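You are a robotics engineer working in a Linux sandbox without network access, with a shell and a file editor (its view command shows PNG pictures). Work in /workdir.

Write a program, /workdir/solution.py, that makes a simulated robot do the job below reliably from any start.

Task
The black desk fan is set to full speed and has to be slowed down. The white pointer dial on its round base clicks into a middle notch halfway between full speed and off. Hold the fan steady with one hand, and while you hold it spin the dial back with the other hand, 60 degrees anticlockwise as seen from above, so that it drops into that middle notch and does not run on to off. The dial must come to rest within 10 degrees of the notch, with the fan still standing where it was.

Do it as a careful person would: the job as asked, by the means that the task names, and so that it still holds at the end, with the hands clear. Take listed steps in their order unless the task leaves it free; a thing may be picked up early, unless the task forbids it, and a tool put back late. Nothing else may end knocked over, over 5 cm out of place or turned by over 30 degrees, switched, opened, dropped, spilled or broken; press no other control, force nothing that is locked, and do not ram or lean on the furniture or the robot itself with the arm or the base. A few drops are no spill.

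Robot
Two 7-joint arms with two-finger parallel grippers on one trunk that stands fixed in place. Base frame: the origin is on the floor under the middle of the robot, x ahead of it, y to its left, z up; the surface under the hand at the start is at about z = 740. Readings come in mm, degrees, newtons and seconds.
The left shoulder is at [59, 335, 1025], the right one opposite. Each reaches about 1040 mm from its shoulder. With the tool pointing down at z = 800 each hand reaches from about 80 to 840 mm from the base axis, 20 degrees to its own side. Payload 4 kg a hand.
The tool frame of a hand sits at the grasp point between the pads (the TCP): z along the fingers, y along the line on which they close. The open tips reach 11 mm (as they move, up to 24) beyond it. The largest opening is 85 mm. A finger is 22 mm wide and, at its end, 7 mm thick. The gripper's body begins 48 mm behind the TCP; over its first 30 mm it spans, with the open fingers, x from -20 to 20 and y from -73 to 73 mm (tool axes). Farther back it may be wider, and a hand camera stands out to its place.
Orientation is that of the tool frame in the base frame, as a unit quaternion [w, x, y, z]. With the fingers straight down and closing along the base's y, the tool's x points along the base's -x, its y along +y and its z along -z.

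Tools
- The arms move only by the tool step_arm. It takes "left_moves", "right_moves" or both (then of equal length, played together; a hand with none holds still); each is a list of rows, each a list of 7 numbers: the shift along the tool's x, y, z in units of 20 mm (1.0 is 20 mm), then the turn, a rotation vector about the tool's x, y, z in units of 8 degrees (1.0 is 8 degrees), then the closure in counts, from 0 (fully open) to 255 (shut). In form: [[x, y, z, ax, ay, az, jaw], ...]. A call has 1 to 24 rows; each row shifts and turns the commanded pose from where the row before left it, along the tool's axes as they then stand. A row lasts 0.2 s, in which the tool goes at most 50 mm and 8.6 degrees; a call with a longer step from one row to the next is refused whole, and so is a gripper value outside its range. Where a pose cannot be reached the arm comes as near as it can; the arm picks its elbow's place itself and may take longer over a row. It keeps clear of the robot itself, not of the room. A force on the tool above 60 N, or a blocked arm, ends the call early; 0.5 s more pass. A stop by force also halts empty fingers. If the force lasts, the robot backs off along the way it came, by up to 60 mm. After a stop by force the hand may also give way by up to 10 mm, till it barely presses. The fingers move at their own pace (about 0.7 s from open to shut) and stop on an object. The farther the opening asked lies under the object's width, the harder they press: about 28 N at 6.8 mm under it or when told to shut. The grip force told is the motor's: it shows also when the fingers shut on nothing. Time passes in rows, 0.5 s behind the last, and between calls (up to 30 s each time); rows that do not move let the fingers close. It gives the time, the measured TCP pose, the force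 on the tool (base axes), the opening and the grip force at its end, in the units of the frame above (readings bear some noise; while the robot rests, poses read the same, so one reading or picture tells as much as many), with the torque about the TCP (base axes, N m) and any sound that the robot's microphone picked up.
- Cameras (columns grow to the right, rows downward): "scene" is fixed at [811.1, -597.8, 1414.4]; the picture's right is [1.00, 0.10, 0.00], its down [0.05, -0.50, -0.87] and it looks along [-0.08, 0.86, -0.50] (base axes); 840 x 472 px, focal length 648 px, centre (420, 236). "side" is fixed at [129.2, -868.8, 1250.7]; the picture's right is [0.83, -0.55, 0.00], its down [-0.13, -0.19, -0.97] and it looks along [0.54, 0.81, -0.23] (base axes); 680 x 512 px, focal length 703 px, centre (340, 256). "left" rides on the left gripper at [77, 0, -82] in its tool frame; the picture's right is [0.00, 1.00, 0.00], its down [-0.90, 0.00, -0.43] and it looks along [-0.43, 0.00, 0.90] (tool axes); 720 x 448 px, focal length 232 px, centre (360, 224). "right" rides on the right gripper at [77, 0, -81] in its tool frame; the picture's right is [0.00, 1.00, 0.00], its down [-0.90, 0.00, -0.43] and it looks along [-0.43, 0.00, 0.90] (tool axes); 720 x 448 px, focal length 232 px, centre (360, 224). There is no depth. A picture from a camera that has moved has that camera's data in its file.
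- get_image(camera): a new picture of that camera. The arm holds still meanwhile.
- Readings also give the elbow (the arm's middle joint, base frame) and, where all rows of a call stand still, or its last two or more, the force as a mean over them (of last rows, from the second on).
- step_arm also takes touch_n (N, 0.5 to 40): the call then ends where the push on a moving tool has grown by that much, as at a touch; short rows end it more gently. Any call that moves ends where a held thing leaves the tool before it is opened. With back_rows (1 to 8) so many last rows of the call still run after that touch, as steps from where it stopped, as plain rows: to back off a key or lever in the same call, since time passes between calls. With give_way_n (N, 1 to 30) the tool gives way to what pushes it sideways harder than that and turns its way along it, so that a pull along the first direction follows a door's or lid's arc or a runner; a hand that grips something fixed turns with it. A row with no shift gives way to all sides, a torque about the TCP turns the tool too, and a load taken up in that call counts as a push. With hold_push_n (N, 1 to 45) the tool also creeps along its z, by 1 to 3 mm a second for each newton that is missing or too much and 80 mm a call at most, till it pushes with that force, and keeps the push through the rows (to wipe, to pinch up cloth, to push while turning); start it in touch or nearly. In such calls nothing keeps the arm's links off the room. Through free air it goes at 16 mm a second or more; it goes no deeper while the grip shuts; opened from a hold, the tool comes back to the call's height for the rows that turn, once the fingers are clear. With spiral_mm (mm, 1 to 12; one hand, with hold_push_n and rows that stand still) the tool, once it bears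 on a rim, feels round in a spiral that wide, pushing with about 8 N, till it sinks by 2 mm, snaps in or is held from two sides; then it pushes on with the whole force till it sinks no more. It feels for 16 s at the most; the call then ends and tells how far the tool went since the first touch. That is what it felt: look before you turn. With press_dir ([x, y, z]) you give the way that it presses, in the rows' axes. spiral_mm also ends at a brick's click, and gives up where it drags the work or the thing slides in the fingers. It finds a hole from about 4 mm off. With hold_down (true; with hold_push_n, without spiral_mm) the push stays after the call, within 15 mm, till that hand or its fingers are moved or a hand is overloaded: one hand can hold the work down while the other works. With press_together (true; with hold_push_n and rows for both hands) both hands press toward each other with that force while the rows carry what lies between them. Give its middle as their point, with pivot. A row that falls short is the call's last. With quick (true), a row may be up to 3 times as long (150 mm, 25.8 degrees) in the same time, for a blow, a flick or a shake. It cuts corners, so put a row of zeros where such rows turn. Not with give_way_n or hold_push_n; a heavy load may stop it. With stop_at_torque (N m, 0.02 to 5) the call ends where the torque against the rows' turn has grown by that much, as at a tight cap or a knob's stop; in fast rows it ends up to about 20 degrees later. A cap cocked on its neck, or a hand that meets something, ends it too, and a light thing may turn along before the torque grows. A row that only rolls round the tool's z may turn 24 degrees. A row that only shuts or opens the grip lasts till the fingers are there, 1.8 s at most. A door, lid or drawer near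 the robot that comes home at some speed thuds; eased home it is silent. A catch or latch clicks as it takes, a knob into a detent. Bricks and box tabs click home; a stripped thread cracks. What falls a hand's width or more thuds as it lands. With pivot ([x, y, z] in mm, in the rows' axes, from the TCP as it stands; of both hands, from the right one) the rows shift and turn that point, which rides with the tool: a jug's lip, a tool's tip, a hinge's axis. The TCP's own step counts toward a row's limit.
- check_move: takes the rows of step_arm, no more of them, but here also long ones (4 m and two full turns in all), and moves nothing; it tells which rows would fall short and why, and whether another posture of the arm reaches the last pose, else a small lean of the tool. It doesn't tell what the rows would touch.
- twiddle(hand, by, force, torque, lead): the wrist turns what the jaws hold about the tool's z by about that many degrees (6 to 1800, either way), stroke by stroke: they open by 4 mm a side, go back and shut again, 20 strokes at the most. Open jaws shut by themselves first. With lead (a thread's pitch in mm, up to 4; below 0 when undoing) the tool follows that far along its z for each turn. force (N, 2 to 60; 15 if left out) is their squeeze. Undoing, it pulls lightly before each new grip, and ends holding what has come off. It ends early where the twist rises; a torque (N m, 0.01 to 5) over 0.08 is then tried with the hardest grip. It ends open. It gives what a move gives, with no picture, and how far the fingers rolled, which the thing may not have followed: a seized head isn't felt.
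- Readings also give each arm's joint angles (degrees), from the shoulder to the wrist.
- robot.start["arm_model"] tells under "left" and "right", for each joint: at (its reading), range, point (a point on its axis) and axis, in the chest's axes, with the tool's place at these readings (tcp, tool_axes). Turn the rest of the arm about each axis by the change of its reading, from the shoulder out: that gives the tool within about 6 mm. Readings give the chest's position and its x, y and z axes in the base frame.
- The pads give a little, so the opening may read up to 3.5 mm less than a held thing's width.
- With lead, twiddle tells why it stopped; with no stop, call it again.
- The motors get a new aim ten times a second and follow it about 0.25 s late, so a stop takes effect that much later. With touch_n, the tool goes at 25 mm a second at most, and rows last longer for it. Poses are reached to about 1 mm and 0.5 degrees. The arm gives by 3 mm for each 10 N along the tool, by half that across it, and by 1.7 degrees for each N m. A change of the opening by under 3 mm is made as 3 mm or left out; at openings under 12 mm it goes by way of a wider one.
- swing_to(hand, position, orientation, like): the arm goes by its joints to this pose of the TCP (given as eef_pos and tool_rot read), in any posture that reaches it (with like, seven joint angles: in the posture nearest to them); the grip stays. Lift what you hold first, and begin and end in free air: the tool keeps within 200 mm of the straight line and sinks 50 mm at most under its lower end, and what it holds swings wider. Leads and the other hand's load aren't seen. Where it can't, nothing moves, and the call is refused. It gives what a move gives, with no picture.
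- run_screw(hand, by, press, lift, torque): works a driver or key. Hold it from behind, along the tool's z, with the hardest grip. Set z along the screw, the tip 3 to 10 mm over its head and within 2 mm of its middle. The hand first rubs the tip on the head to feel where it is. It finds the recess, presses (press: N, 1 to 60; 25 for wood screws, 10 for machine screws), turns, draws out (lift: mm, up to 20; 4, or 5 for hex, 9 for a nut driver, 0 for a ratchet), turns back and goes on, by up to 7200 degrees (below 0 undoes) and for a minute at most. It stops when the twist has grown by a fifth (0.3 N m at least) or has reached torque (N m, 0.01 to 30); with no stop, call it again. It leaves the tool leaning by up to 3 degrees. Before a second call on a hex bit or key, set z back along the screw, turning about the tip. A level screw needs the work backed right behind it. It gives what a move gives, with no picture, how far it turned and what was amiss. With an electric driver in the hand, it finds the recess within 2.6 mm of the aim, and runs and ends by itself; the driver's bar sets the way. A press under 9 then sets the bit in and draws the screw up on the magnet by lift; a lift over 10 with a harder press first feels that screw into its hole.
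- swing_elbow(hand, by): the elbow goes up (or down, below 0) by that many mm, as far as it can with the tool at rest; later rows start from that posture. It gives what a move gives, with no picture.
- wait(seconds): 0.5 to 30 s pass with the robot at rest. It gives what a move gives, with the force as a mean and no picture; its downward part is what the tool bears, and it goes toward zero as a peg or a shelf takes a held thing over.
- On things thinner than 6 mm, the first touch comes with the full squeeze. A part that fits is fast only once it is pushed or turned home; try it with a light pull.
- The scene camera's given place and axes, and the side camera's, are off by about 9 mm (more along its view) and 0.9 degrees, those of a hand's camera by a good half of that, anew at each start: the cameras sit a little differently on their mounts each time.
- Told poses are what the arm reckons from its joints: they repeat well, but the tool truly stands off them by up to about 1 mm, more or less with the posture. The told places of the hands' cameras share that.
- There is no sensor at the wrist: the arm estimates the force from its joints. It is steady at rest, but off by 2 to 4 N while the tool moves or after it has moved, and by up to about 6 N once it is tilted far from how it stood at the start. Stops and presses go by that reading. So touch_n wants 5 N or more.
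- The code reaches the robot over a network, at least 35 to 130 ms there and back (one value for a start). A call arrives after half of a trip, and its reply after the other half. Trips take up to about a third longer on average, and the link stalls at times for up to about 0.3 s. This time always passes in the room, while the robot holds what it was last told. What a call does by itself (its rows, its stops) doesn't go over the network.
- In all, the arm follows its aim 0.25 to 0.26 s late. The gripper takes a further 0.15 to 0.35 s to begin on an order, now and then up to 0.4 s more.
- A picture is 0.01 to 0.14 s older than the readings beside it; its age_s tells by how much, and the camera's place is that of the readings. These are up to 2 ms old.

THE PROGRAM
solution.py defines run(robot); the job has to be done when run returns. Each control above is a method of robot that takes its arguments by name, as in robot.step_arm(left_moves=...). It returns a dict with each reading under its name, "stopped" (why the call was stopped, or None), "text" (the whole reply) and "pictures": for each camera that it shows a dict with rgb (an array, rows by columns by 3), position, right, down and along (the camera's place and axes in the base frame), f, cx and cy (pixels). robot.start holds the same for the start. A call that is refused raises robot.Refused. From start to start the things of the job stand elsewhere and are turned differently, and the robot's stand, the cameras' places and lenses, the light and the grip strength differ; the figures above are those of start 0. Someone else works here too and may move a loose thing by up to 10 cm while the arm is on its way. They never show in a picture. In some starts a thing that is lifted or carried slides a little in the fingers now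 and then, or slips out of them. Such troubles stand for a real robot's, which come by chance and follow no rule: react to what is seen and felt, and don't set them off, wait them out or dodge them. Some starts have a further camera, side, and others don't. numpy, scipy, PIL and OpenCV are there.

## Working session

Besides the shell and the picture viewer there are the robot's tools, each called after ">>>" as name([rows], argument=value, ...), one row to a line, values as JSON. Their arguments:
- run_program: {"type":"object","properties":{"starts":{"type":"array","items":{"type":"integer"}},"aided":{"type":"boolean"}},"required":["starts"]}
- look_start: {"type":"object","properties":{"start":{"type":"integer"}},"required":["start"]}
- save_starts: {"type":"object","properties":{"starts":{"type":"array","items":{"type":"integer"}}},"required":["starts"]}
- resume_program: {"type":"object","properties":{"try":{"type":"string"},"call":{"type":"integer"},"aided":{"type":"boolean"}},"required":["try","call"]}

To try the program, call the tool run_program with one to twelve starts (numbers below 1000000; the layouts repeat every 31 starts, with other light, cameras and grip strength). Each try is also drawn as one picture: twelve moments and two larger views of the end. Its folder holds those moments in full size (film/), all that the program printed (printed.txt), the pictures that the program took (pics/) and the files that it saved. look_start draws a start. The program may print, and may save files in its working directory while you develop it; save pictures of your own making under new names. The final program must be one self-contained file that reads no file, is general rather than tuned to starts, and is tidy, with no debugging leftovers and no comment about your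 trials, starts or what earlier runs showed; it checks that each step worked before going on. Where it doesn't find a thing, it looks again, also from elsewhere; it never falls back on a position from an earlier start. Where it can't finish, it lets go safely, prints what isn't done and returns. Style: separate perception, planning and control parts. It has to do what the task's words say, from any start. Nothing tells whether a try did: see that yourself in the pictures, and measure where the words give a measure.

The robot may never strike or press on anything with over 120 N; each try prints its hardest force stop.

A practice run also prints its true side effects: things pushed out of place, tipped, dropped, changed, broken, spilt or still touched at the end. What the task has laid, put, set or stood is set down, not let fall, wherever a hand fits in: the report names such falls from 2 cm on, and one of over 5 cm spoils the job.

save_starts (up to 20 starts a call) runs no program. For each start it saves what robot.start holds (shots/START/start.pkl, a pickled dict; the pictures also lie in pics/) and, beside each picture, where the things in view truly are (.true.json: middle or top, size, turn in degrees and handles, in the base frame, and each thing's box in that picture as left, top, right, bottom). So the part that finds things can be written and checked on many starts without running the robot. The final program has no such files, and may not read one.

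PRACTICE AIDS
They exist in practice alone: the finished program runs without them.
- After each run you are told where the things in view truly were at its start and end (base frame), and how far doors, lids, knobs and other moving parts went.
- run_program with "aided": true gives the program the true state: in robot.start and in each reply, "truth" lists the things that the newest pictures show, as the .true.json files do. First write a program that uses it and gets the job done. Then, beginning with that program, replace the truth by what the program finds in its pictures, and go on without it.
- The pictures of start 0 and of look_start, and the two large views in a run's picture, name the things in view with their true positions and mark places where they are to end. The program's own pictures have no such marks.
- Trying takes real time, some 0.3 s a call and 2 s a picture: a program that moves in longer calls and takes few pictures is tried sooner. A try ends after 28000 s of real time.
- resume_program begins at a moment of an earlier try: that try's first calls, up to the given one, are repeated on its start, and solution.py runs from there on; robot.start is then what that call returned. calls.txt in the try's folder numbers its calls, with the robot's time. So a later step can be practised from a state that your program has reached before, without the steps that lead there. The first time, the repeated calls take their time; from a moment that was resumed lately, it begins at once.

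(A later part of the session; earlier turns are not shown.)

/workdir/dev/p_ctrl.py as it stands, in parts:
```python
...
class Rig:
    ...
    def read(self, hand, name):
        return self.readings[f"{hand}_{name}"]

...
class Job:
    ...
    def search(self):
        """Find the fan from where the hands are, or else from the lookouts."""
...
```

```bash
cd /workdir; cut -c1-260 runs/011_start39/log.txt; grep -h SEE runs/011_*/log.txt | grep -v mount | awk '{print $2}' | sort | uniq -c
```

```text
3.7 get_ready left at [ 449  380 1190] err [-0.6  0.3  0.2] [ 0.2 -0.1  0. ] F [2.2, 1.1, -0.1] op 85.1 0.0 q [-102   42 -141  117   64   61  164] el 1338  (781.0 94.8 74.0) 60.0
   SEE find_mount [ 78.4  -6.  -78.9] true (781.0 94.8 74.0) 60.0  0.8s
17.6 get_ready left at [ 490  400 1210] err [0.1 0.1 0.1] [-0.1  0.2  0. ] F [3.0, 1.5, -2.6] op 85.1 0.0 q [-72  11 -31  92 127 -83 -80] el 1438  (781.0 94.8 74.0) 60.0
20.4 get_ready right at [ 450 -380 1190] err [ 0.4 -0.4  0.3] [0.1 0.2 0.2] F [-0.3, 0.6, 0.0] op 85.1 0.1 q [-15 -22   3 118 -22  36 174] el 1415  (781.0 94.8 74.0) 60.0
   SEE find_mount [ 78.1  -3.5 -86.1] true (781.0 94.8 74.0) 60.0  1.0s
34.9 get_ready right at [ 480 -380 1210] err [-0.4 -0.4 -0.1] [ 0.   0.1 -0.2] F [0.8, 2.4, 2.0] op 85.1 0.1 q [-65  12 -26  91 128 -88 -77] el 1437  (781.0 94.8 74.0) 60.0
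   SEE find_fan (784.0 93.5 77.2) true (781.0 94.8 74.0) 60.0 score 4.16 (784.0 93.5 77.2) 4.6s
PLAN (784.0 93.5 77.2) right 136.0 0 100 0.0 0 | 28.0 32 12 15
   CHECK right 19 True
44.5 travel right at [ 557 -224 1037] err [ 0.2  0.2 -0.1] [ 0.2 -0.   0.1] F [-2.5, 1.6, 0.8] op 85.1 0.2 q [-48  26 -37 124  87 -44 -33] el 1403  (781.0 94.8 74.0) 60.0
46.9 travel right at [ 614 -111  928] err [ 0.2  0.1 -0.1] [ 0.  -0.2 -0.1] F [-0.1, 2.6, 0.3] op 85.1 0.1 q [-18  53 -29 128  35 -62  19] el 1279  (781.0 94.8 74.0) 60.0
48.6 travel right at [609 -34 889] err [0.2 0.5 0.2] [ 0.2 -0.1  0.1] F [0.4, 2.4, 0.4] op 85.1 0.1 q [ -2  72 -31 126  21 -90  33] el 1159  (781.0 94.8 74.0) 60.0
50.1 travel right at [609 -34 889] err [-0.1  0.5  0.3] [0.2 0.1 0. ] F [-1.4, 2.5, -0.3] op 85.1 0.0 q [ 12  66 -13 126  17 -96  15] el 1198  (781.0 94.8 74.0) 60.0
50.9 travel right at [606 -22 885] err [-0.4  0.5 -0.3] [ 0.1 -0.  -0. ] F [-2.1, 2.0, 0.7] op 85.1 0.0 q [ 14  68 -15 125  14 -99  16] el 1181  (781.0 94.8 74.0) 60.0
   SEE track_fan (781.0 94.0 74.6) true (781.0 94.8 74.0) 60.0 score 4.80 (781.0 94.0 74.6) 0.8s
   CHECK left 15 True
55.1 travel left at [603 335 984] err [ 0.2  0.2 -0.1] [0.1 0.  0.1] F [1.1, 1.3, -2.8] op 85.1 0.0 q [-55  42 -35 106 116 -49 -48] el 1338  (781.0 94.8 74.0) 60.0
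57.1 travel left at [669 326 865] err [ 0.2 -0.2 -1. ] [ 0.1 -0.1 -0.2] F [1.9, 2.6, -4.2] op 85.1 0.1 q [-48  67 -34  91 117 -50 -37] el 1190  (781.0 94.8 74.0) 60.0
58.2 travel left at [691 342 841] err [0.3 0.  0.4] [-0.1 -0.2  0.1] F [3.9, 2.2, -4.2] op 85.1 0.1 q [-47  74 -32  80 120 -58 -38] el 1141  (781.0 94.8 74.0) 60.0
   SEE track_fan (781.0 94.5 73.9) true (781.0 94.8 74.0) 60.0 score 5.39 (781.0 94.5 73.9) 0.8s
PLAN (781.0 94.5 73.9) right 140.0 0 100 0.0 0 | 32.0 32 12 15
   CHECK right 1 True
62.0 travel right at [604 -24 885] err [-0.8  0.1 -0.1] [-0.  -0.1  0. ] F [-0.5, 2.6, 0.1] op 85.1 0.1 q [  13   68  -14  126   15 -100   16] el 1181  (781.0 94.8 74.0) 60.0
   SEE track_fan (780.5 94.5 73.5) true (781.0 94.8 74.0) 60.0 score 5.37 (780.5 94.5 73.5) 0.7s
   CHECK left 1 True
63.6 travel left at [689 341 840] err [-0.2  0.7 -0.3] [-0.1 -0.2  0.1] F [2.3, 2.8, -2.4] op 85.1 0.2 q [-47  74 -32  81 120 -57 -38] el 1142  (781.0 94.8 74.0) 60.0
   SEE track_fan (781.0 94.5 74.6) true (781.0 94.8 74.0) 60.0 score 5.40 (781.0 94.5 74.6) 0.8s
66.0 go_in_col right at [604 -24 885] err [-0.7  0.1 -0.1] [-0. -0. -0.] F [-0.6, 2.7, 0.1] op 60.5 0.1 q [  13   68  -14  126   15 -100   16] el 1181  (781.0 94.8 74.0) 60.0
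69.8 go_in_col right at [664  14 852] err [-0.4  0.3 -0.2] [ 0.1 -0.   0. ] F [-0.8, 0.9, 0.8] op 60.5 0.1 q [ 15  72 -14 111  15 -89  14] el 1156  (781.0 94.8 74.0) 60.0
   SEE track_fan (781.5 94.5 74.2) true (781.0 94.8 74.0) 60.0 score 4.73 (781.5 94.5 74.2) 0.7s
74.5 go_in_col right at [726  57 840] err [-0.6  0.5 -0.5] [-0. -0. -0.] F [-2.6, 0.9, 0.2] op 60.5 0.1 q [ 17  75 -15  96  13 -77  12] el 1138  (781.0 94.8 74.0) 60.0
   SEE track_fan (781.0 94.5 73.5) true (781.0 94.8 74.0) 60.0 score 4.17 (781.0 94.5 73.5) 0.7s
78.3 go_in_col right at [771  88 839] err [-0.3  0.5 -0.6] [ 0.2 -0.   0. ] F [-1.4, 2.1, 2.0] op 60.5 0.0 q [ 19  77 -15  84  11 -68  11] el 1124  (781.0 94.8 74.0) 60.0
   SEE track_fan (781.0 94.5 73.5) true (781.0 94.8 74.0) 60.0 score 3.44 (781.0 94.5 73.5) 0.8s
80.6 go_in_dial left at [689 341 840] err [-0.2  0.5 -0.4] [-0.1 -0.2  0.1] F [2.2, 3.0, -2.4] op 54.4 0.1 q [-47  74 -32  81 120 -57 -38] el 1142  (781.0 94.8 74.0) 60.0
84.6 go_in_dial left at [742 289 807] err [-0.5 -0.5 -0.1] [ 0.1 -0.1 -0.2] F [3.6, 2.4, -4.1] op 54.4 0.1 q [-36  82 -30  62 125 -64 -47] el 1087  (781.0 94.8 74.0) 60.0
   SEE track_fan (781.5 94.0 74.2) true (781.0 94.8 74.0) 60.0 score 3.04 (781.5 94.0 74.2) 0.4s
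89.1 go_in_dial left at [779 222 795] err [-0.6 -0.3 -0.1] [ 0.  -0.2 -0.1] F [1.3, 2.4, -5.3] op 54.4 0.2 q [-25  88 -28  44 126 -71 -56] el 1044  (781.0 94.8 74.0) 60.0
   SEE track_fan (781.5 94.0 74.2) true (781.0 94.8 74.0) 60.0 score 2.83 (781.5 94.0 74.2) 0.5s
92.7 go_in_dial left at [795 170 795] err [-0.5  0.4 -0.6] [ 0.  -0.2 -0.1] F [1.5, 1.9, -2.3] op 54.4 0.1 q [-20  89 -30  43 126 -67 -57] el 1038  (781.0 94.8 74.0) 60.0
   SEE track_fan (781.0 94.5 73.9) true (781.0 94.8 74.0) 60.0 score 2.88 (781.0 94.5 73.9) 0.5s
   SEE track_fan (781.0 94.5 74.2) true (781.0 94.8 74.0) 60.0 score 2.89 (781.0 94.5 74.2) 0.6s
   SEE read_pointer 59.278434765186205 true (781.0 94.8 74.0) 60.0  0.1s
94.8 turn_dial left at [795 171 795] err [ 0.2  0.1 -0.1] [ 0.1 -0.3 -0.2] F [2.5, 1.8, -3.8] op 54.4 0.1 q [-20  89 -30  43 126 -67 -57] el 1039  (781.0 94.8 74.0) 60.0
   SEE track_fan (781.5 94.5 74.2) true (781.0 94.8 74.0) 60.0 score 3.32 (781.5 94.5 74.2) 0.9s
96.7 grip right at [772  88 840] err [-0.1  0.5 -0.2] [-0. -0. -0.] F [-0.2, 3.2, 0.5] op 60.5 0.1 q [ 19  76 -15  84  12 -68  10] el 1124  (781.0 94.8 74.0) 60.0
98.1 grip right at [771  88 840] err [-0.2  0.4 -0.5] [ 0.1 -0.  -0. ] F [-0.8, 3.9, 0.5] op 33.3 34.9 q [ 19  77 -15  84  12 -67  10] el 1124  (781.0 94.8 74.0) 60.0
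   SEE track_fan (781.5 94.5 74.2) true (781.0 94.8 74.0) 60.0 score 2.61 (781.5 94.5 74.2) 0.2s
99.1 grip left at [795 171 795] err [-0.3  0.1 -0.1] [ 0.  -0.2 -0.1] F [2.3, 1.8, -3.4] op 54.4 0.0 q [-20  89 -30  43 126 -67 -57] el 1039  (781.0 94.8 74.0) 60.0
100.5 grip left at [795 171 795] err [ 0.   0.2 -0.1] [ 0.1 -0.3 -0.2] F [4.2, 2.2, -3.7] op 31.2 35.3 q [-20  89 -30  43 126 -67 -57] el 1038  (781.0 94.8 74.0) 60.0
102.2 turn_dial left at [792 169 795] err [ 0.1  0.1 -0. ] [-0.1  0.   0.3] F [2.2, 0.2, -3.8] op 31.2 34.4 q [-28  84 -40  69 112 -42 -36] el 1069  (781.0 94.3 74.0) 75.1
103.9 turn_dial left at [792 169 795] err [-0.   0.1  0.2] [-0.1  0.1  0.1] F [2.1, 0.3, -3.5] op 31.2 35.2 q [-17  78 -15  69  90 -59 -32] el 1113  (781.0 94.3 74.0) 75.0
105.7 turn_dial left at [789 167 795] err [-0.   0.3  0.1] [ 0.2 -0.1  0.2] F [4.8, -1.8, -2.3] op 31.2 34.5 q [-18  75 -21  86  62 -51  -7] el 1137  (781.0 94.3 74.0) 90.4
106.8 turn_dial left at [789 168 795] err [-0.6  1.2  0.2] [ 0.1 -0.1  0.3] F [3.6, 1.1, -3.7] op 54.4 0.2 q [-18  75 -21  86  62 -51  -7] el 1137  (781.0 94.3 74.0) 90.3
   SEE track_fan (780.5 94.5 73.5) true (781.0 94.3 74.0) 90.3 score 2.63 (780.5 94.5 73.5) 0.3s
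   SEE read_pointer 90.05574625227592 true (781.0 94.3 74.0) 90.3  0.1s
108.9 turn_dial left at [791 170 795] err [-0.7  0.7 -0.5] [ 0.1 -0.3  0. ] F [2.8, 0.7, -2.3] op 54.4 0.1 q [-17  78 -15  68  91 -58 -34] el 1112  (781.0 94.3 74.0) 90.3
110.6 turn_dial left at [795 171 794] err [-0.5  0.7 -0.9] [-0.1 -0.  -0.2] F [3.6, 2.2, -3.7] op 54.4 0.0 q [-14  87  -9  41 106 -76 -54] el 1049  (781.0 94.3 74.0) 90.3
   SEE track_fan (781.0 94.5 74.2) true (781.0 94.3 74.0) 90.3 score 2.74 (781.0 94.5 74.2) 0.2s
111.8 grip left at [795 172 796] err [0.2 1.6 0.4] [ 0.2  0.  -0.1] F [2.4, 0.9, -3.3] op 54.4 0.1 q [-15  86  -9  43 105 -75 -53] el 1056  (781.0 94.3 74.0) 90.3
113.1 grip left at [795 172 795] err [-0.1  1.2 -0. ] [ 0.3 -0.1 -0. ] F [3.7, 2.3, -6.1] op 30.7 34.6 q [-15  86  -9  44 105 -74 -52] el 1057  (781.0 94.3 74.0) 90.1
114.8 turn_dial left at [791 170 795] err [-0.4  0.7 -0. ] [-0.1  0.2  0.3] F [2.3, 1.8, -3.6] op 30.7 35.0 q [-18  79 -16  69  91 -58 -32] el 1110  (781.0 94.3 74.0) 104.6
116.4 turn_dial left at [788 168 795] err [-0.6  0.7 -0.3] [-0.   0.1  0.2] F [0.6, 1.0, -2.8] op 30.7 35.3 q [-20  76 -24  86  64 -49  -5] el 1130 ['heard: click'] (781.0 94.3 74.0) 119.9
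117.5 turn_dial left at [788 168 794] err [-0.4  0.9 -0.7] [-0.  -0.1 -0.1] F [2.6, 2.0, -4.5] op 54.4 0.0 q [-20  76 -24  86  64 -49  -6] el 1131  (781.0 94.3 74.0) 119.8
   SEE track_fan (780.5 94.5 73.5) true (781.0 94.3 74.0) 119.8 score 2.63 (780.5 94.5 73.5) 0.5s
   SEE read_pointer 120.82477949885148 true (781.0 94.3 74.0) 119.8  0.1s
119.0 withdraw left at [788 168 795] err [-0.3  1.1 -0.4] [ 0.2 -0.1 -0.1] F [2.3, 1.5, -4.2] op 54.4 0.1 q [-20  76 -24  86  64 -49  -6] el 1131  (781.0 94.3 74.0) 119.8
120.2 withdraw right at [771  88 840] err [-0.4  0.3 -0.4] [ 0.1  0.1 -0. ] F [-1.0, 2.2, 0.4] op 59.5 0.1 q [ 19  76 -15  84  12 -68  10] el 1124  (781.0 94.3 74.0) 119.8
121.9 withdraw left at [791 170 795] err [-0.8  1.4 -0.4] [-0.1  0.   0.1] F [2.4, 2.2, -2.4] op 54.4 0.2 q [-19  78 -19  71  90 -55 -30] el 1113  (781.0 94.3 74.0) 119.9
123.6 withdraw left at [795 172 795] err [-0.5  1.8 -0. ] [-0.1 -0.2 -0.1] F [2.0, 1.0, -4.6] op 54.4 0.1 q [-15  87 -11  41 108 -75 -55] el 1049  (781.0 94.3 74.0) 119.9
125.4 withdraw left at [748 282 804] err [-0.8  1.   0. ] [0.1 0.  0.1] F [1.3, 1.3, -4.9] op 54.4 0.1 q [-27  80 -12  60 108 -74 -43] el 1102  (781.0 94.3 74.0) 119.9
127.5 withdraw left at [690 342 841] err [-0.3  1.1  0.4] [-0.1 -0.2 -0.2] F [1.3, 0.4, -3.3] op 54.4 0.0 q [-36  70 -12  81 104 -71 -32] el 1172  (781.0 94.3 74.0) 119.9
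129.2 withdraw right at [686  33 845] err [-0.6  0.2  0.8] [-0.1 -0.   0. ] F [-1.7, 2.4, -0.9] op 59.5 0.0 q [ 17  73 -15 105  12 -85  14] el 1148  (781.0 94.3 74.0) 119.9
130.8 withdraw right at [603 -23 885] err [-0.5 -0.8  0.4] [-0.1 -0.1  0. ] F [0.3, 2.4, -1.0] op 59.5 0.1 q [  14   68  -14  126   14 -100   16] el 1182  (781.0 94.3 74.0) 119.9
   SEE track_fan (781.0 93.5 74.6) true (781.0 94.3 74.0) 119.9 score 5.10 (781.0 93.5 74.6) 0.7s
      6 find_fan
     16 read_pointer
     88 track_fan
```

View /workdir/runs/011_start39/film.png

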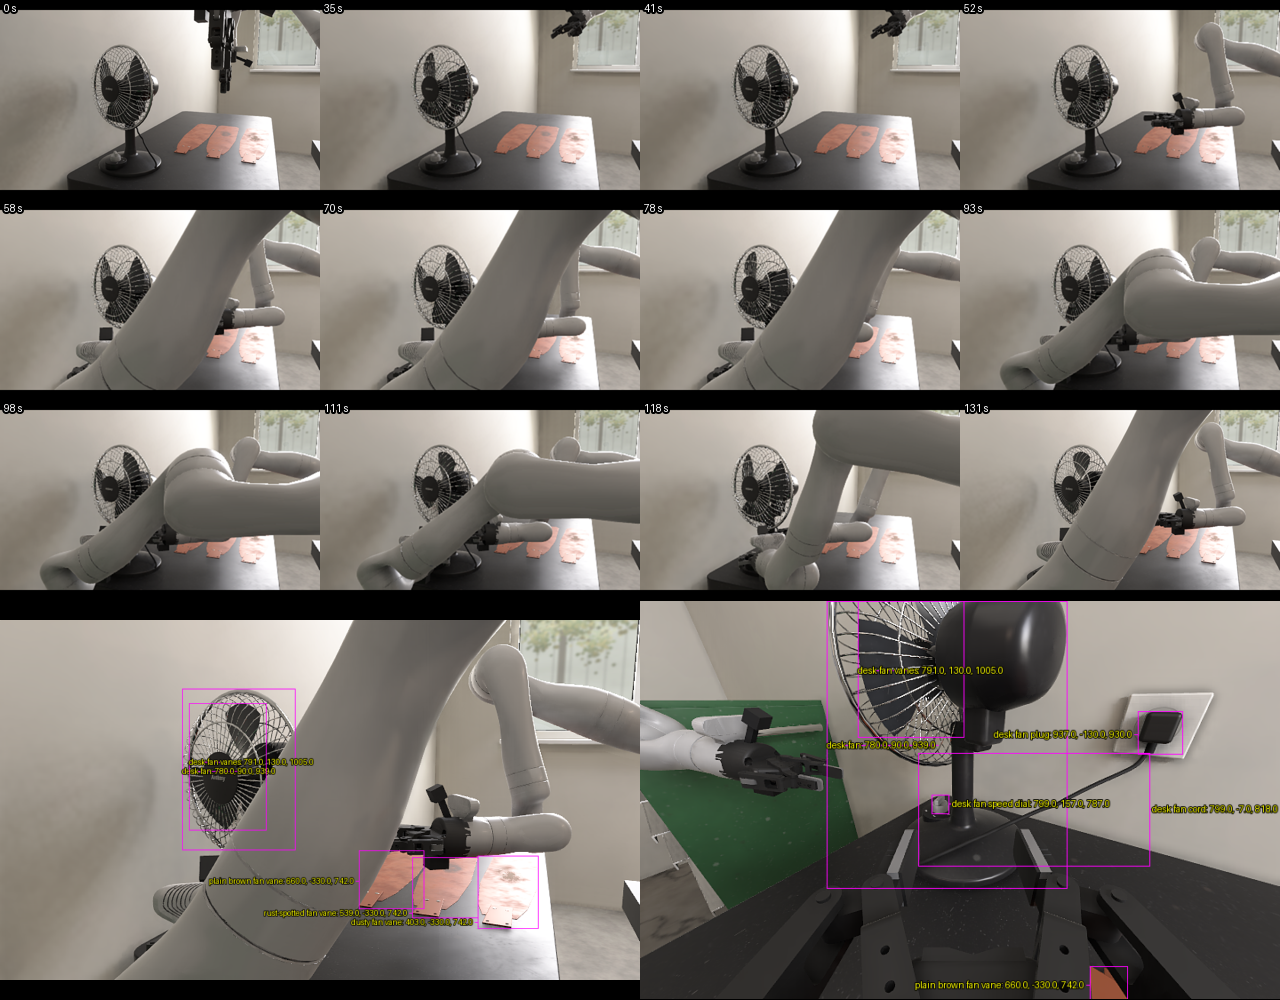

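```bash
cd /workdir; cat > dev/logsum.py <<'EOF'
import sys,glob,re,numpy as np
for r in sorted(sum((glob.glob(f'runs/{p}_*') for p in sys.argv[1:]),[])):
    L=open(r+'/log.txt').read().split('\n'); es=[];ss=[];ps=[];none=0;T=[];F=[]
    for l in L:
        m=re.search(r'SEE (find_fan|track_fan) (None|\(.*?\)) true (None|\(.*?\)) \S+ score (\S+)',l)
        if m:
            if m[2]=='None': none+=1; continue
            ss.append(float(m[4]))
            if m[3]!='None':
                a,b=(np.array(x[1:-1].split(),float) for x in (m[2],m[3])); e=a-b; e[2]=(e[2]+180)%360-180; es.append(e); T.append(b)
        m=re.search(r'SEE read_pointer (\S+) true (None|\(.*?\)) (\S+)',l)
        if m: ps.append(m[1] if m[1]=='None' else round(float(m[1])-(float(m[3]) if m[3]!='None' else 0),1))
        m=re.search(r' F \[(.*?)\]',l)
        if m: F.append(np.linalg.norm(np.array(m[1].split(','),float)))
    es=np.abs(es) if es else np.zeros((1,3)); T=np.array(T) if T else np.zeros((1,3))
    print(r[5:],'err first',es[0].round(1),'max rest',es[1:].max(0).round(1) if len(es)>1 else '','minscore',min(ss or [0]),'none',none,'ptr',ps,'moved',np.ptp(T,axis=0).round(0),'Fmax %.0f'%max(F),'plans',sum(l.startswith('PLAN') for l in L),'mounts',sum('find_mount' in l for l in L),'checkfail',sum('CHECK' in l and 'False' in l for l in L))
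EOF
python dev/logsum.py 011
```

```text
011_start39 err first [3.  1.3 3.2] max rest [0.5 0.8 0.6] minscore 2.61 none 0 ptr [-0.7, -0.2, 1.0] moved [0. 0. 0.] Fmax 7 plans 2 mounts 2 checkfail 0
011_start45 err first [0.3 2.  1.8] max rest [1.2 1.5 0.9] minscore 2.48 none 0 ptr [0.1, 0.2] moved [2. 1. 2.] Fmax 6 plans 1 mounts 2 checkfail 0
011_start48 err first [1.5 0.2 2.1] max rest [1.  1.2 1.4] minscore 2.6 none 0 ptr [-2.1, 0.6, -0.6] moved [0. 0. 0.] Fmax 8 plans 1 mounts 2 checkfail 0
011_start54 err first [0.2 1.5 0.1] max rest [0.8 1.  2. ] minscore 2.52 none 0 ptr [1.1, -0.4] moved [2. 0. 0.] Fmax 6 plans 1 mounts 2 checkfail 0
011_start56 err first [0.4 0.5 0.2] max rest [1.1 1.  0.6] minscore 2.72 none 0 ptr [-0.6, 0.3, -0.8] moved [0. 0. 0.] Fmax 5 plans 1 mounts 2 checkfail 0
011_start58 err first [5.5 3.2 0.9] max rest [2.  2.7 2. ] minscore 2.6 none 0 ptr [2.5, 2.5, 4.1] moved [0. 1. 2.] Fmax 5 plans 1 mounts 2 checkfail 0
```

>>> run_program(starts=[31,32,33,34,35,36,37,38,40,41,42,43], aided=true)

```text
start 31: the program ran to its end; ended at 120 s after 65 calls; force stops 0; side effects: none; picture: runs/012_start31/film.png
truly, at the start (base frame, mm): desk fan middle [838.0, 64.0, 939.0], turned -121.0 degrees; desk fan speed dial middle [778.0, 100.0, 787.0], turned to 120.0 degrees (shut 0.0, open 120.0); rust-spotted fan vane middle [589.0, -380.0, 742.0], turned -89.0 degrees; dusty fan vane middle [453.0, -380.0, 742.0], turned -92.0 degrees; desk fan vanes middle [802.0, 86.0, 1005.0], turned to 45921.6 degrees (shut 0.0, open 180.0); plain brown fan vane middle [710.0, -380.0, 742.0], turned -90.0 degrees; desk fan cord middle [902.0, -114.0, 778.0]
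truly, at the end (base frame, mm): desk fan middle [837.0, 66.0, 939.0], turned -121.0 degrees; desk fan speed dial middle [776.0, 102.0, 787.0], turned to 60.1 degrees (shut 0.0, open 120.0); desk fan cord middle [900.0, -114.0, 778.0]; desk fan plug middle [987.0, -180.0, 930.0], turned -90.0 degrees; desk fan vanes middle [801.0, 87.0, 1005.0], turned to 514026.5 degrees (shut 0.0, open 180.0); plain brown fan vane middle [710.0, -380.0, 742.0], turned -90.0 degrees; rust-spotted fan vane middle [589.0, -380.0, 742.0], turned -89.0 degrees; dusty fan vane middle [453.0, -380.0, 742.0], turned -92.0 degrees
truly, parts that move: desk fan speed dial turns from 0 (shut) to 120 (open) degrees: 120 at the start, 60.1 to 120 on the way, 60.1 at the end; desk fan vanes turns from 0 (shut) to 180 (open) degrees: 45921.6 at the start, 45921.6 to 514026 on the way, 514026 at the end
The dial is in the middle notch, the fan stands where it was, and the hands are clear.
lowest elbow 1005.0 plans 1 clicks 1

start 32: the program did not end by itself; ended at 38 s after 8 calls; force stops 0; side effects: none; picture: runs/012_start32/film.png
truly, at the start (base frame, mm): desk fan middle [792.0, 26.0, 939.0], turned -93.0 degrees; desk fan speed dial middle [722.0, 30.0, 787.0], turned to 120.0 degrees (shut 0.0, open 120.0); desk fan vanes middle [750.0, 28.0, 1005.0], turned to 47102.0 degrees (shut 0.0, open 180.0); dusty fan vane middle [503.0, -380.0, 742.0], turned -92.0 degrees; rust-spotted fan vane middle [639.0, -380.0, 742.0], turned -89.0 degrees; plain brown fan vane middle [760.0, -380.0, 742.0], turned -90.0 degrees
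truly, at the end (base frame, mm): desk fan middle [792.0, 26.0, 939.0], turned -93.0 degrees; desk fan speed dial middle [722.0, 30.0, 787.0], turned to 120.0 degrees (shut 0.0, open 120.0)
truly, parts that move: desk fan speed dial turns from 0 (shut) to 120 (open) degrees: 120 at the start, 120 to 120 on the way, 120 at the end; desk fan vanes turns from 0 (shut) to 180 (open) degrees: 47102 at the start, 47102 to 133931 on the way, 133931 at the end

start 33: the program ran to its end; ended at 122 s after 65 calls; force stops 0; side effects: none; picture: runs/012_start33/film.png
truly, at the start (base frame, mm): desk fan middle [758.0, 27.0, 939.0], turned -113.0 degrees; desk fan speed dial middle [694.0, 54.0, 787.0], turned to 120.0 degrees (shut 0.0, open 120.0); desk fan vanes middle [720.0, 43.0, 1005.0], turned to 48029.4 degrees (shut 0.0, open 180.0); dusty fan vane middle [453.0, -430.0, 742.0], turned -92.0 degrees
truly, at the end (base frame, mm): desk fan middle [758.0, 28.0, 939.0], turned -113.0 degrees; desk fan speed dial middle [693.0, 55.0, 787.0], turned to 59.8 degrees (shut 0.0, open 120.0); desk fan cord middle [858.0, -154.0, 790.0]; desk fan vanes middle [719.0, 44.0, 1005.0], turned to 525824.5 degrees (shut 0.0, open 180.0); plain brown fan vane middle [710.0, -430.0, 742.0], turned -90.0 degrees; rust-spotted fan vane middle [589.0, -430.0, 742.0], turned -89.0 degrees; dusty fan vane middle [453.0, -430.0, 742.0], turned -92.0 degrees
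truly, parts that move: desk fan speed dial turns from 0 (shut) to 120 (open) degrees: 120 at the start, 59.5 to 120 on the way, 59.8 at the end; desk fan vanes turns from 0 (shut) to 180 (open) degrees: 48029.4 at the start, 48029.4 to 525824 on the way, 525824 at the end
The dial is in the middle notch, the fan stands where it was, and the hands are clear.
lowest elbow 1038.1 plans 1 clicks 1

start 34: the program ran to its end; ended at 118 s after 64 calls; force stops 0; side effects: none; picture: runs/012_start34/film.png
truly, at the start (base frame, mm): desk fan middle [731.0, 101.0, 939.0], turned -79.0 degrees; desk fan speed dial middle [662.0, 87.0, 787.0], turned to 120.0 degrees (shut 0.0, open 120.0); desk fan vanes middle [690.0, 93.0, 1005.0], turned to 48113.7 degrees (shut 0.0, open 180.0)
truly, at the end (base frame, mm): desk fan middle [731.0, 101.0, 939.0], turned -80.0 degrees; desk fan speed dial middle [662.0, 89.0, 787.0], turned to 59.7 degrees (shut 0.0, open 120.0); desk fan vanes middle [690.0, 94.0, 1005.0], turned to 519848.7 degrees (shut 0.0, open 180.0); rust-spotted fan vane middle [589.0, -380.0, 742.0], turned -89.0 degrees; dusty fan vane middle [453.0, -380.0, 742.0], turned -92.0 degrees; desk fan cord middle [880.0, -91.0, 787.0]; plain brown fan vane middle [710.0, -380.0, 742.0], turned -90.0 degrees
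truly, parts that move: desk fan speed dial turns from 0 (shut) to 120 (open) degrees: 120 at the start, 59.4 to 120 on the way, 59.7 at the end; desk fan vanes turns from 0 (shut) to 180 (open) degrees: 48113.7 at the start, 48113.7 to 519849 on the way, 519849 at the end
The dial is in the middle notch, the fan stands where it was, and the hands are clear.
lowest elbow 962.1 plans 1 clicks 1

start 35: the program ran to its end; ended at 124 s after 64 calls; force stops 0; side effects: none; picture: runs/012_start35/film.png
truly, at the start (base frame, mm): desk fan middle [719.0, 172.0, 939.0], turned -6.0 degrees; desk fan speed dial middle [712.0, 102.0, 787.0], turned to 120.0 degrees (shut 0.0, open 120.0); desk fan vanes middle [714.0, 130.0, 1005.0], turned to 47734.3 degrees (shut 0.0, open 180.0); dusty fan vane middle [403.0, -330.0, 742.0], turned -92.0 degrees
truly, at the end (base frame, mm): desk fan middle [718.0, 173.0, 939.0], turned -7.0 degrees; desk fan speed dial middle [710.0, 104.0, 787.0], turned to 60.0 degrees (shut 0.0, open 120.0); desk fan cord middle [891.0, 19.0, 801.0]; desk fan plug middle [937.0, -130.0, 930.0], turned -90.0 degrees; plain brown fan vane middle [660.0, -330.0, 742.0], turned -90.0 degrees; desk fan vanes middle [713.0, 132.0, 1005.0], turned to 544575.5 degrees (shut 0.0, open 180.0); rust-spotted fan vane middle [539.0, -330.0, 742.0], turned -89.0 degrees; dusty fan vane middle [403.0, -330.0, 742.0], turned -92.0 degrees
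truly, parts that move: desk fan speed dial turns from 0 (shut) to 120 (open) degrees: 120 at the start, 60 to 120 on the way, 60 at the end; desk fan vanes turns from 0 (shut) to 180 (open) degrees: 47734.3 at the start, 47734.3 to 544576 on the way, 544576 at the end
The dial is in the middle notch, the fan stands where it was, and the hands are clear.
lowest elbow 1034.0 plans 1 clicks 1

start 36: the program ran to its end; ended at 124 s after 66 calls; force stops 0; side effects: none; picture: runs/012_start36/film.png
truly, at the start (base frame, mm): desk fan middle [775.0, 27.0, 939.0], turned -141.0 degrees; desk fan speed dial middle [731.0, 82.0, 787.0], turned to 120.0 degrees (shut 0.0, open 120.0); desk fan vanes middle [749.0, 59.0, 1005.0], turned to 47565.7 degrees (shut 0.0, open 180.0); desk fan cord middle [835.0, -137.0, 809.0]; dusty fan vane middle [453.0, -430.0, 742.0], turned -92.0 degrees; rust-spotted fan vane middle [589.0, -430.0, 742.0], turned -89.0 degrees; plain brown fan vane middle [710.0, -430.0, 742.0], turned -90.0 degrees
truly, at the end (base frame, mm): desk fan middle [775.0, 27.0, 939.0], turned -141.0 degrees; desk fan speed dial middle [731.0, 82.0, 787.0], turned to 60.1 degrees (shut 0.0, open 120.0); desk fan cord middle [835.0, -137.0, 809.0]; desk fan vanes middle [749.0, 59.0, 1005.0], turned to 532887.0 degrees (shut 0.0, open 180.0); desk fan plug middle [987.0, -230.0, 930.0], turned -90.0 degrees; plain brown fan vane middle [710.0, -430.0, 742.0], turned -90.0 degrees; rust-spotted fan vane middle [589.0, -430.0, 742.0], turned -89.0 degrees; dusty fan vane middle [453.0, -430.0, 742.0], turned -92.0 degrees
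truly, parts that move: desk fan speed dial turns from 0 (shut) to 120 (open) degrees: 120 at the start, 60.1 to 120 on the way, 60.1 at the end; desk fan vanes turns from 0 (shut) to 180 (open) degrees: 47565.7 at the start, 47565.7 to 532887 on the way, 532887 at the end
The dial is in the middle notch, the fan stands where it was, and the hands are clear.
lowest elbow 1060.0 plans 1 clicks 1

start 37: the program ran to its end; ended at 125 s after 66 calls; force stops 0; side effects: none; picture: runs/012_start37/film.png
truly, at the start (base frame, mm): desk fan middle [698.0, 155.0, 939.0], turned 7.0 degrees; desk fan speed dial middle [707.0, 85.0, 787.0], turned to 120.0 degrees (shut 0.0, open 120.0); desk fan vanes middle [704.0, 113.0, 1005.0], turned to 45879.5 degrees (shut 0.0, open 180.0); rust-spotted fan vane middle [589.0, -330.0, 742.0], turned -89.0 degrees; dusty fan vane middle [453.0, -330.0, 742.0], turned -92.0 degrees; plain brown fan vane middle [710.0, -330.0, 742.0], turned -90.0 degrees; desk fan cord middle [896.0, 20.0, 810.0]
truly, at the end (base frame, mm): desk fan middle [698.0, 155.0, 939.0], turned 7.0 degrees; desk fan speed dial middle [707.0, 85.0, 787.0], turned to 60.1 degrees (shut 0.0, open 120.0); plain brown fan vane middle [710.0, -330.0, 742.0], turned -90.0 degrees; desk fan cord middle [895.0, 20.0, 810.0]; rust-spotted fan vane middle [589.0, -330.0, 742.0], turned -89.0 degrees; desk fan plug middle [987.0, -130.0, 930.0], turned -90.0 degrees; desk fan vanes middle [703.0, 114.0, 1005.0], turned to 543670.7 degrees (shut 0.0, open 180.0); dusty fan vane middle [453.0, -330.0, 742.0], turned -92.0 degrees
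truly, parts that move: desk fan speed dial turns from 0 (shut) to 120 (open) degrees: 120 at the start, 60.1 to 120 on the way, 60.1 at the end; desk fan vanes turns from 0 (shut) to 180 (open) degrees: 45879.5 at the start, 45879.5 to 543671 on the way, 543671 at the end
The dial is in the middle notch, the fan stands where it was, and the hands are clear.
lowest elbow 1025.1 plans 1 clicks 1

start 38: the program ran to its end; ended at 130 s after 71 calls; force stops 0; side effects: none; picture: runs/012_start38/film.png
truly, at the start (base frame, mm): desk fan middle [771.0, 20.0, 939.0], turned 11.0 degrees; desk fan speed dial middle [785.0, -49.0, 787.0], turned to 120.0 degrees (shut 0.0, open 120.0); desk fan vanes middle [779.0, -21.0, 1005.0], turned to 47059.8 degrees (shut 0.0, open 180.0); dusty fan vane middle [503.0, -430.0, 742.0], turned -92.0 degrees
truly, at the end (base frame, mm): desk fan middle [772.0, 21.0, 939.0], turned 8.0 degrees; desk fan speed dial middle [782.0, -48.0, 787.0], turned to 59.9 degrees (shut 0.0, open 120.0); plain brown fan vane middle [760.0, -430.0, 742.0], turned -90.0 degrees; rust-spotted fan vane middle [639.0, -430.0, 742.0], turned -89.0 degrees; desk fan vanes middle [778.0, -20.0, 1005.0], turned to 537560.3 degrees (shut 0.0, open 180.0); desk fan cord middle [968.0, -91.0, 800.0]; desk fan plug middle [1037.0, -230.0, 930.0], turned -90.0 degrees; dusty fan vane middle [503.0, -430.0, 742.0], turned -92.0 degrees
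truly, parts that move: desk fan speed dial turns from 0 (shut) to 120 (open) degrees: 120 at the start, 59.8 to 120 on the way, 59.9 at the end; desk fan vanes turns from 0 (shut) to 180 (open) degrees: 47059.8 at the start, 47059.8 to 537560 on the way, 537560 at the end
The dial is in the middle notch, the fan stands where it was, and the hands are clear.
lowest elbow 1028.9 plans 1 clicks 1

start 40: the program ran to its end; ended at 134 s after 70 calls; force stops 0; side effects: none; picture: runs/012_start40/film.png
truly, at the start (base frame, mm): desk fan middle [890.0, 77.0, 939.0], turned -35.0 degrees; desk fan speed dial middle [849.0, 20.0, 787.0], turned to 120.0 degrees (shut 0.0, open 120.0); dusty fan vane middle [503.0, -380.0, 742.0], turned -92.0 degrees; desk fan vanes middle [866.0, 43.0, 1005.0], turned to 47818.6 degrees (shut 0.0, open 180.0)
truly, at the end (base frame, mm): desk fan middle [890.0, 78.0, 939.0], turned -36.0 degrees; desk fan speed dial middle [848.0, 21.0, 787.0], turned to 59.7 degrees (shut 0.0, open 120.0); plain brown fan vane middle [760.0, -380.0, 742.0], turned -90.0 degrees; rust-spotted fan vane middle [639.0, -380.0, 742.0], turned -89.0 degrees; desk fan vanes middle [865.0, 44.0, 1005.0], turned to 548581.0 degrees (shut 0.0, open 180.0); desk fan cord middle [1018.0, -98.0, 777.0]; desk fan plug middle [1037.0, -180.0, 930.0], turned -90.0 degrees; dusty fan vane middle [503.0, -380.0, 742.0], turned -92.0 degrees
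truly, parts that move: desk fan speed dial turns from 0 (shut) to 120 (open) degrees: 120 at the start, 59.3 to 120 on the way, 59.7 at the end; desk fan vanes turns from 0 (shut) to 180 (open) degrees: 47818.6 at the start, 47818.6 to 548581 on the way, 548581 at the end
The dial is in the middle notch, the fan stands where it was, and the hands are clear.
lowest elbow 1045.0 plans 1 clicks 1

start 41: the program ran to its end; ended at 142 s after 74 calls; force stops 0; side effects: none; picture: runs/012_start41/film.png
truly, at the start (base frame, mm): desk fan middle [567.0, 19.0, 939.0], turned -62.0 degrees; desk fan speed dial middle [505.0, -14.0, 787.0], turned to 120.0 degrees (shut 0.0, open 120.0); desk fan vanes middle [531.0, 0.0, 1005.0], turned to 48324.4 degrees (shut 0.0, open 180.0); desk fan cord middle [771.0, -150.0, 812.0]; rust-spotted fan vane middle [539.0, -430.0, 742.0], turned -89.0 degrees; dusty fan vane middle [403.0, -430.0, 742.0], turned -92.0 degrees; plain brown fan vane middle [660.0, -430.0, 742.0], turned -90.0 degrees; desk fan plug middle [937.0, -230.0, 930.0], turned -90.0 degrees
truly, at the end (base frame, mm): desk fan middle [568.0, 19.0, 939.0], turned -62.0 degrees; desk fan speed dial middle [506.0, -14.0, 787.0], turned to 60.2 degrees (shut 0.0, open 120.0); rust-spotted fan vane middle [539.0, -430.0, 742.0], turned -89.0 degrees; dusty fan vane middle [403.0, -430.0, 742.0], turned -92.0 degrees; desk fan vanes middle [531.0, 0.0, 1005.0], turned to 575070.7 degrees (shut 0.0, open 180.0); plain brown fan vane middle [660.0, -430.0, 742.0], turned -90.0 degrees; desk fan cord middle [772.0, -150.0, 811.0]
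truly, parts that move: desk fan speed dial turns from 0 (shut) to 120 (open) degrees: 120 at the start, 60.2 to 120 on the way, 60.2 at the end; desk fan vanes turns from 0 (shut) to 180 (open) degrees: 48324.4 at the start, 48324.4 to 575071 on the way, 575071 at the end
The dial is in the middle notch, the fan stands where it was, and the hands are clear.
lowest elbow 1042.8 plans 1 clicks 1

start 42: the program ran to its end; ended at 123 s after 64 calls; force stops 0; side effects: none; picture: runs/012_start42/film.png
truly, at the start (base frame, mm): desk fan middle [701.0, 53.0, 939.0], turned -8.0 degrees; desk fan speed dial middle [691.0, -17.0, 787.0], turned to 120.0 degrees (shut 0.0, open 120.0); desk fan vanes middle [695.0, 11.0, 1005.0], turned to 47860.7 degrees (shut 0.0, open 180.0); dusty fan vane middle [453.0, -380.0, 742.0], turned -92.0 degrees; rust-spotted fan vane middle [589.0, -380.0, 742.0], turned -89.0 degrees
truly, at the end (base frame, mm): desk fan middle [701.0, 53.0, 939.0], turned -9.0 degrees; desk fan speed dial middle [691.0, -16.0, 787.0], turned to 59.7 degrees (shut 0.0, open 120.0); plain brown fan vane middle [710.0, -380.0, 742.0], turned -90.0 degrees; rust-spotted fan vane middle [589.0, -380.0, 742.0], turned -89.0 degrees; desk fan cord middle [911.0, -64.0, 789.0]; desk fan vanes middle [695.0, 12.0, 1005.0], turned to 539310.2 degrees (shut 0.0, open 180.0); dusty fan vane middle [453.0, -380.0, 742.0], turned -92.0 degrees; desk fan plug middle [987.0, -180.0, 930.0], turned -90.0 degrees
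truly, parts that move: desk fan speed dial turns from 0 (shut) to 120 (open) degrees: 120 at the start, 59.3 to 120 on the way, 59.7 at the end; desk fan vanes turns from 0 (shut) to 180 (open) degrees: 47860.7 at the start, 47860.7 to 539310 on the way, 539310 at the end
The dial is in the middle notch, the fan stands where it was, and the hands are clear.
lowest elbow 1024.2 plans 1 clicks 1

start 43: the program ran to its end; ended at 129 s after 70 calls; force stops 0; side effects: none; picture: runs/012_start43/film.png
truly, at the start (base frame, mm): desk fan middle [850.0, 101.0, 939.0], turned 5.0 degrees; desk fan speed dial middle [855.0, 31.0, 787.0], turned to 120.0 degrees (shut 0.0, open 120.0); dusty fan vane middle [453.0, -380.0, 742.0], turned -92.0 degrees; rust-spotted fan vane middle [589.0, -380.0, 742.0], turned -89.0 degrees; desk fan vanes middle [853.0, 59.0, 1005.0], turned to 47650.0 degrees (shut 0.0, open 180.0)
truly, at the end (base frame, mm): desk fan middle [849.0, 101.0, 939.0], turned 4.0 degrees; desk fan speed dial middle [855.0, 31.0, 787.0], turned to 60.0 degrees (shut 0.0, open 120.0); desk fan plug middle [987.0, -180.0, 930.0], turned -90.0 degrees; plain brown fan vane middle [710.0, -380.0, 742.0], turned -90.0 degrees; desk fan cord middle [984.0, -28.0, 808.0]; desk fan vanes middle [853.0, 60.0, 1005.0], turned to 529591.2 degrees (shut 0.0, open 180.0); rust-spotted fan vane middle [589.0, -380.0, 742.0], turned -89.0 degrees; dusty fan vane middle [453.0, -380.0, 742.0], turned -92.0 degrees
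truly, parts that move: desk fan speed dial turns from 0 (shut) to 120 (open) degrees: 120 at the start, 60 to 120 on the way, 60 at the end; desk fan vanes turns from 0 (shut) to 180 (open) degrees: 47650 at the start, 47650 to 529591 on the way, 529591 at the end
The dial is in the middle notch, the fan stands where it was, and the hands are clear.
lowest elbow 1023.9 plans 1 clicks 1
```

```bash
cd /workdir; ls -laR runs/012_start32 | head -50; cat runs/012_start32/printed.txt; cat runs/012_start32/calls.txt | cut -c1-200; cat runs/012_start32/log.txt; free -m; cat /sys/fs/cgroup/memory.max /sys/fs/cgroup/memory.events 2>/dev/null; ulimit -a; df -h /workdir
```

```text
runs/012_start32:
total 1028
drwxr-xr-x  4 agent agent   4096 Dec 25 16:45 .
drwxr-xr-x 63 agent agent   4096 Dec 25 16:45 ..
-rw-r--r--  1 agent agent    146 Jan  1  1970 calls.txt
drwxr-xr-x  2 agent agent   4096 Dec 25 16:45 film
-rw-r--r--  1 agent agent 976361 Jan  1  1970 film.png
drwxr-xr-x  2 agent agent   4096 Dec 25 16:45 pics
-rw-r--r--  1 agent agent      0 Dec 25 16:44 printed.txt
-rw-r--r--  1 agent agent  51611 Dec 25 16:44 solution.py

runs/012_start32/film:
total 2488
drwxr-xr-x 2 agent agent   4096 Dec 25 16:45 .
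drwxr-xr-x 4 agent agent   4096 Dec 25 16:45 ..
-rw-r--r-- 1 agent agent 237267 Jan  1  1970 00_0s.png
-rw-r--r-- 1 agent agent 237267 Jan  1  1970 01_0s.png
-rw-r--r-- 1 agent agent 203269 Jan  1  1970 02_7s.png
-rw-r--r-- 1 agent agent 203269 Jan  1  1970 03_7s.png
-rw-r--r-- 1 agent agent 203269 Jan  1  1970 04_7s.png
-rw-r--r-- 1 agent agent 202178 Jan  1  1970 05_21s.png
-rw-r--r-- 1 agent agent 202178 Jan  1  1970 06_21s.png
-rw-r--r-- 1 agent agent 192695 Jan  1  1970 07_38s.png
-rw-r--r-- 1 agent agent 192695 Jan  1  1970 08_38s.png
-rw-r--r-- 1 agent agent 192695 Jan  1  1970 09_38s.png
-rw-r--r-- 1 agent agent 221831 Jan  1  1970 10_38s.png
-rw-r--r-- 1 agent agent 221831 Jan  1  1970 11_38s.png

runs/012_start32/pics:
total 3580
drwxr-xr-x 2 agent agent   4096 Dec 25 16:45 .
drwxr-xr-x 4 agent agent   4096 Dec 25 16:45 ..
-rw-r--r-- 1 agent agent    191 Jan  1  1970 000_left.json
-rw-r--r-- 1 agent agent 399355 Jan  1  1970 000_left.png
-rw-r--r-- 1 agent agent    194 Jan  1  1970 000_right.json
-rw-r--r-- 1 agent agent 455131 Jan  1  1970 000_right.png
-rw-r--r-- 1 agent agent    195 Jan  1  1970 000_scene.json
-rw-r--r-- 1 agent agent 589602 Jan  1  1970 000_scene.png
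-rw-r--r-- 1 agent agent    196 Jan  1  1970 000_side.json
-rw-r--r-- 1 agent agent 425951 Jan  1  1970 000_side.png
-rw-r--r-- 1 agent agent    195 Jan  1  1970 003_left.json
-rw-r--r-- 1 agent agent 396504 Jan  1  1970 003_left.png
-rw-r--r-- 1 agent agent    196 Jan  1  1970 007_right.json
-rw-r--r-- 1 agent agent 467838 Jan  1  1970 007_right.png
-rw-r--r-- 1 agent agent    198 Jan  1  1970 010_left.json
-rw-r--r-- 1 agent agent 404405 Jan  1  1970 010_left.png
-rw-r--r-- 1 agent agent    199 Jan  1  1970 011_right.json
-rw-r--r-- 1 agent agent 474928 Jan  1  1970 011_right.png
1 6.5 s step_arm
2 6.6 s get_image
3 20.6 s swing_to
4 23.5 s step_arm
5 23.5 s get_image
6 37.5 s swing_to
7 37.6 s get_image
8 37.7 s get_image
               total        used        free      shared  buff/cache   available
Mem:            3984         344        3239          13         624        3640
Swap:              0           0           0
real-time non-blocking time  (microseconds, -R) unlimited
core file size              (blocks, -c) 0
data seg size               (kbytes, -d) unlimited
scheduling priority                 (-e) 0
file size                   (blocks, -f) unlimited
pending signals                     (-i) 15873
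max locked memory           (kbytes, -l) 8192
max memory size             (kbytes, -m) unlimited
open files                          (-n) 20000
pipe size                (512 bytes, -p) 8
POSIX message queues         (bytes, -q) 819200
real-time priority                  (-r) 0
stack size                  (kbytes, -s) 8192
cpu time                   (seconds, -t) unlimited
max user processes                  (-u) 15873
virtual memory              (kbytes, -v) unlimited
file locks                          (-x) unlimited
Filesystem      Size  Used Avail Use% Mounted on
/dev/vda        252G  3.8G   78G   5% /cat: runs/012_start32/log.txt: No such file or directory
```

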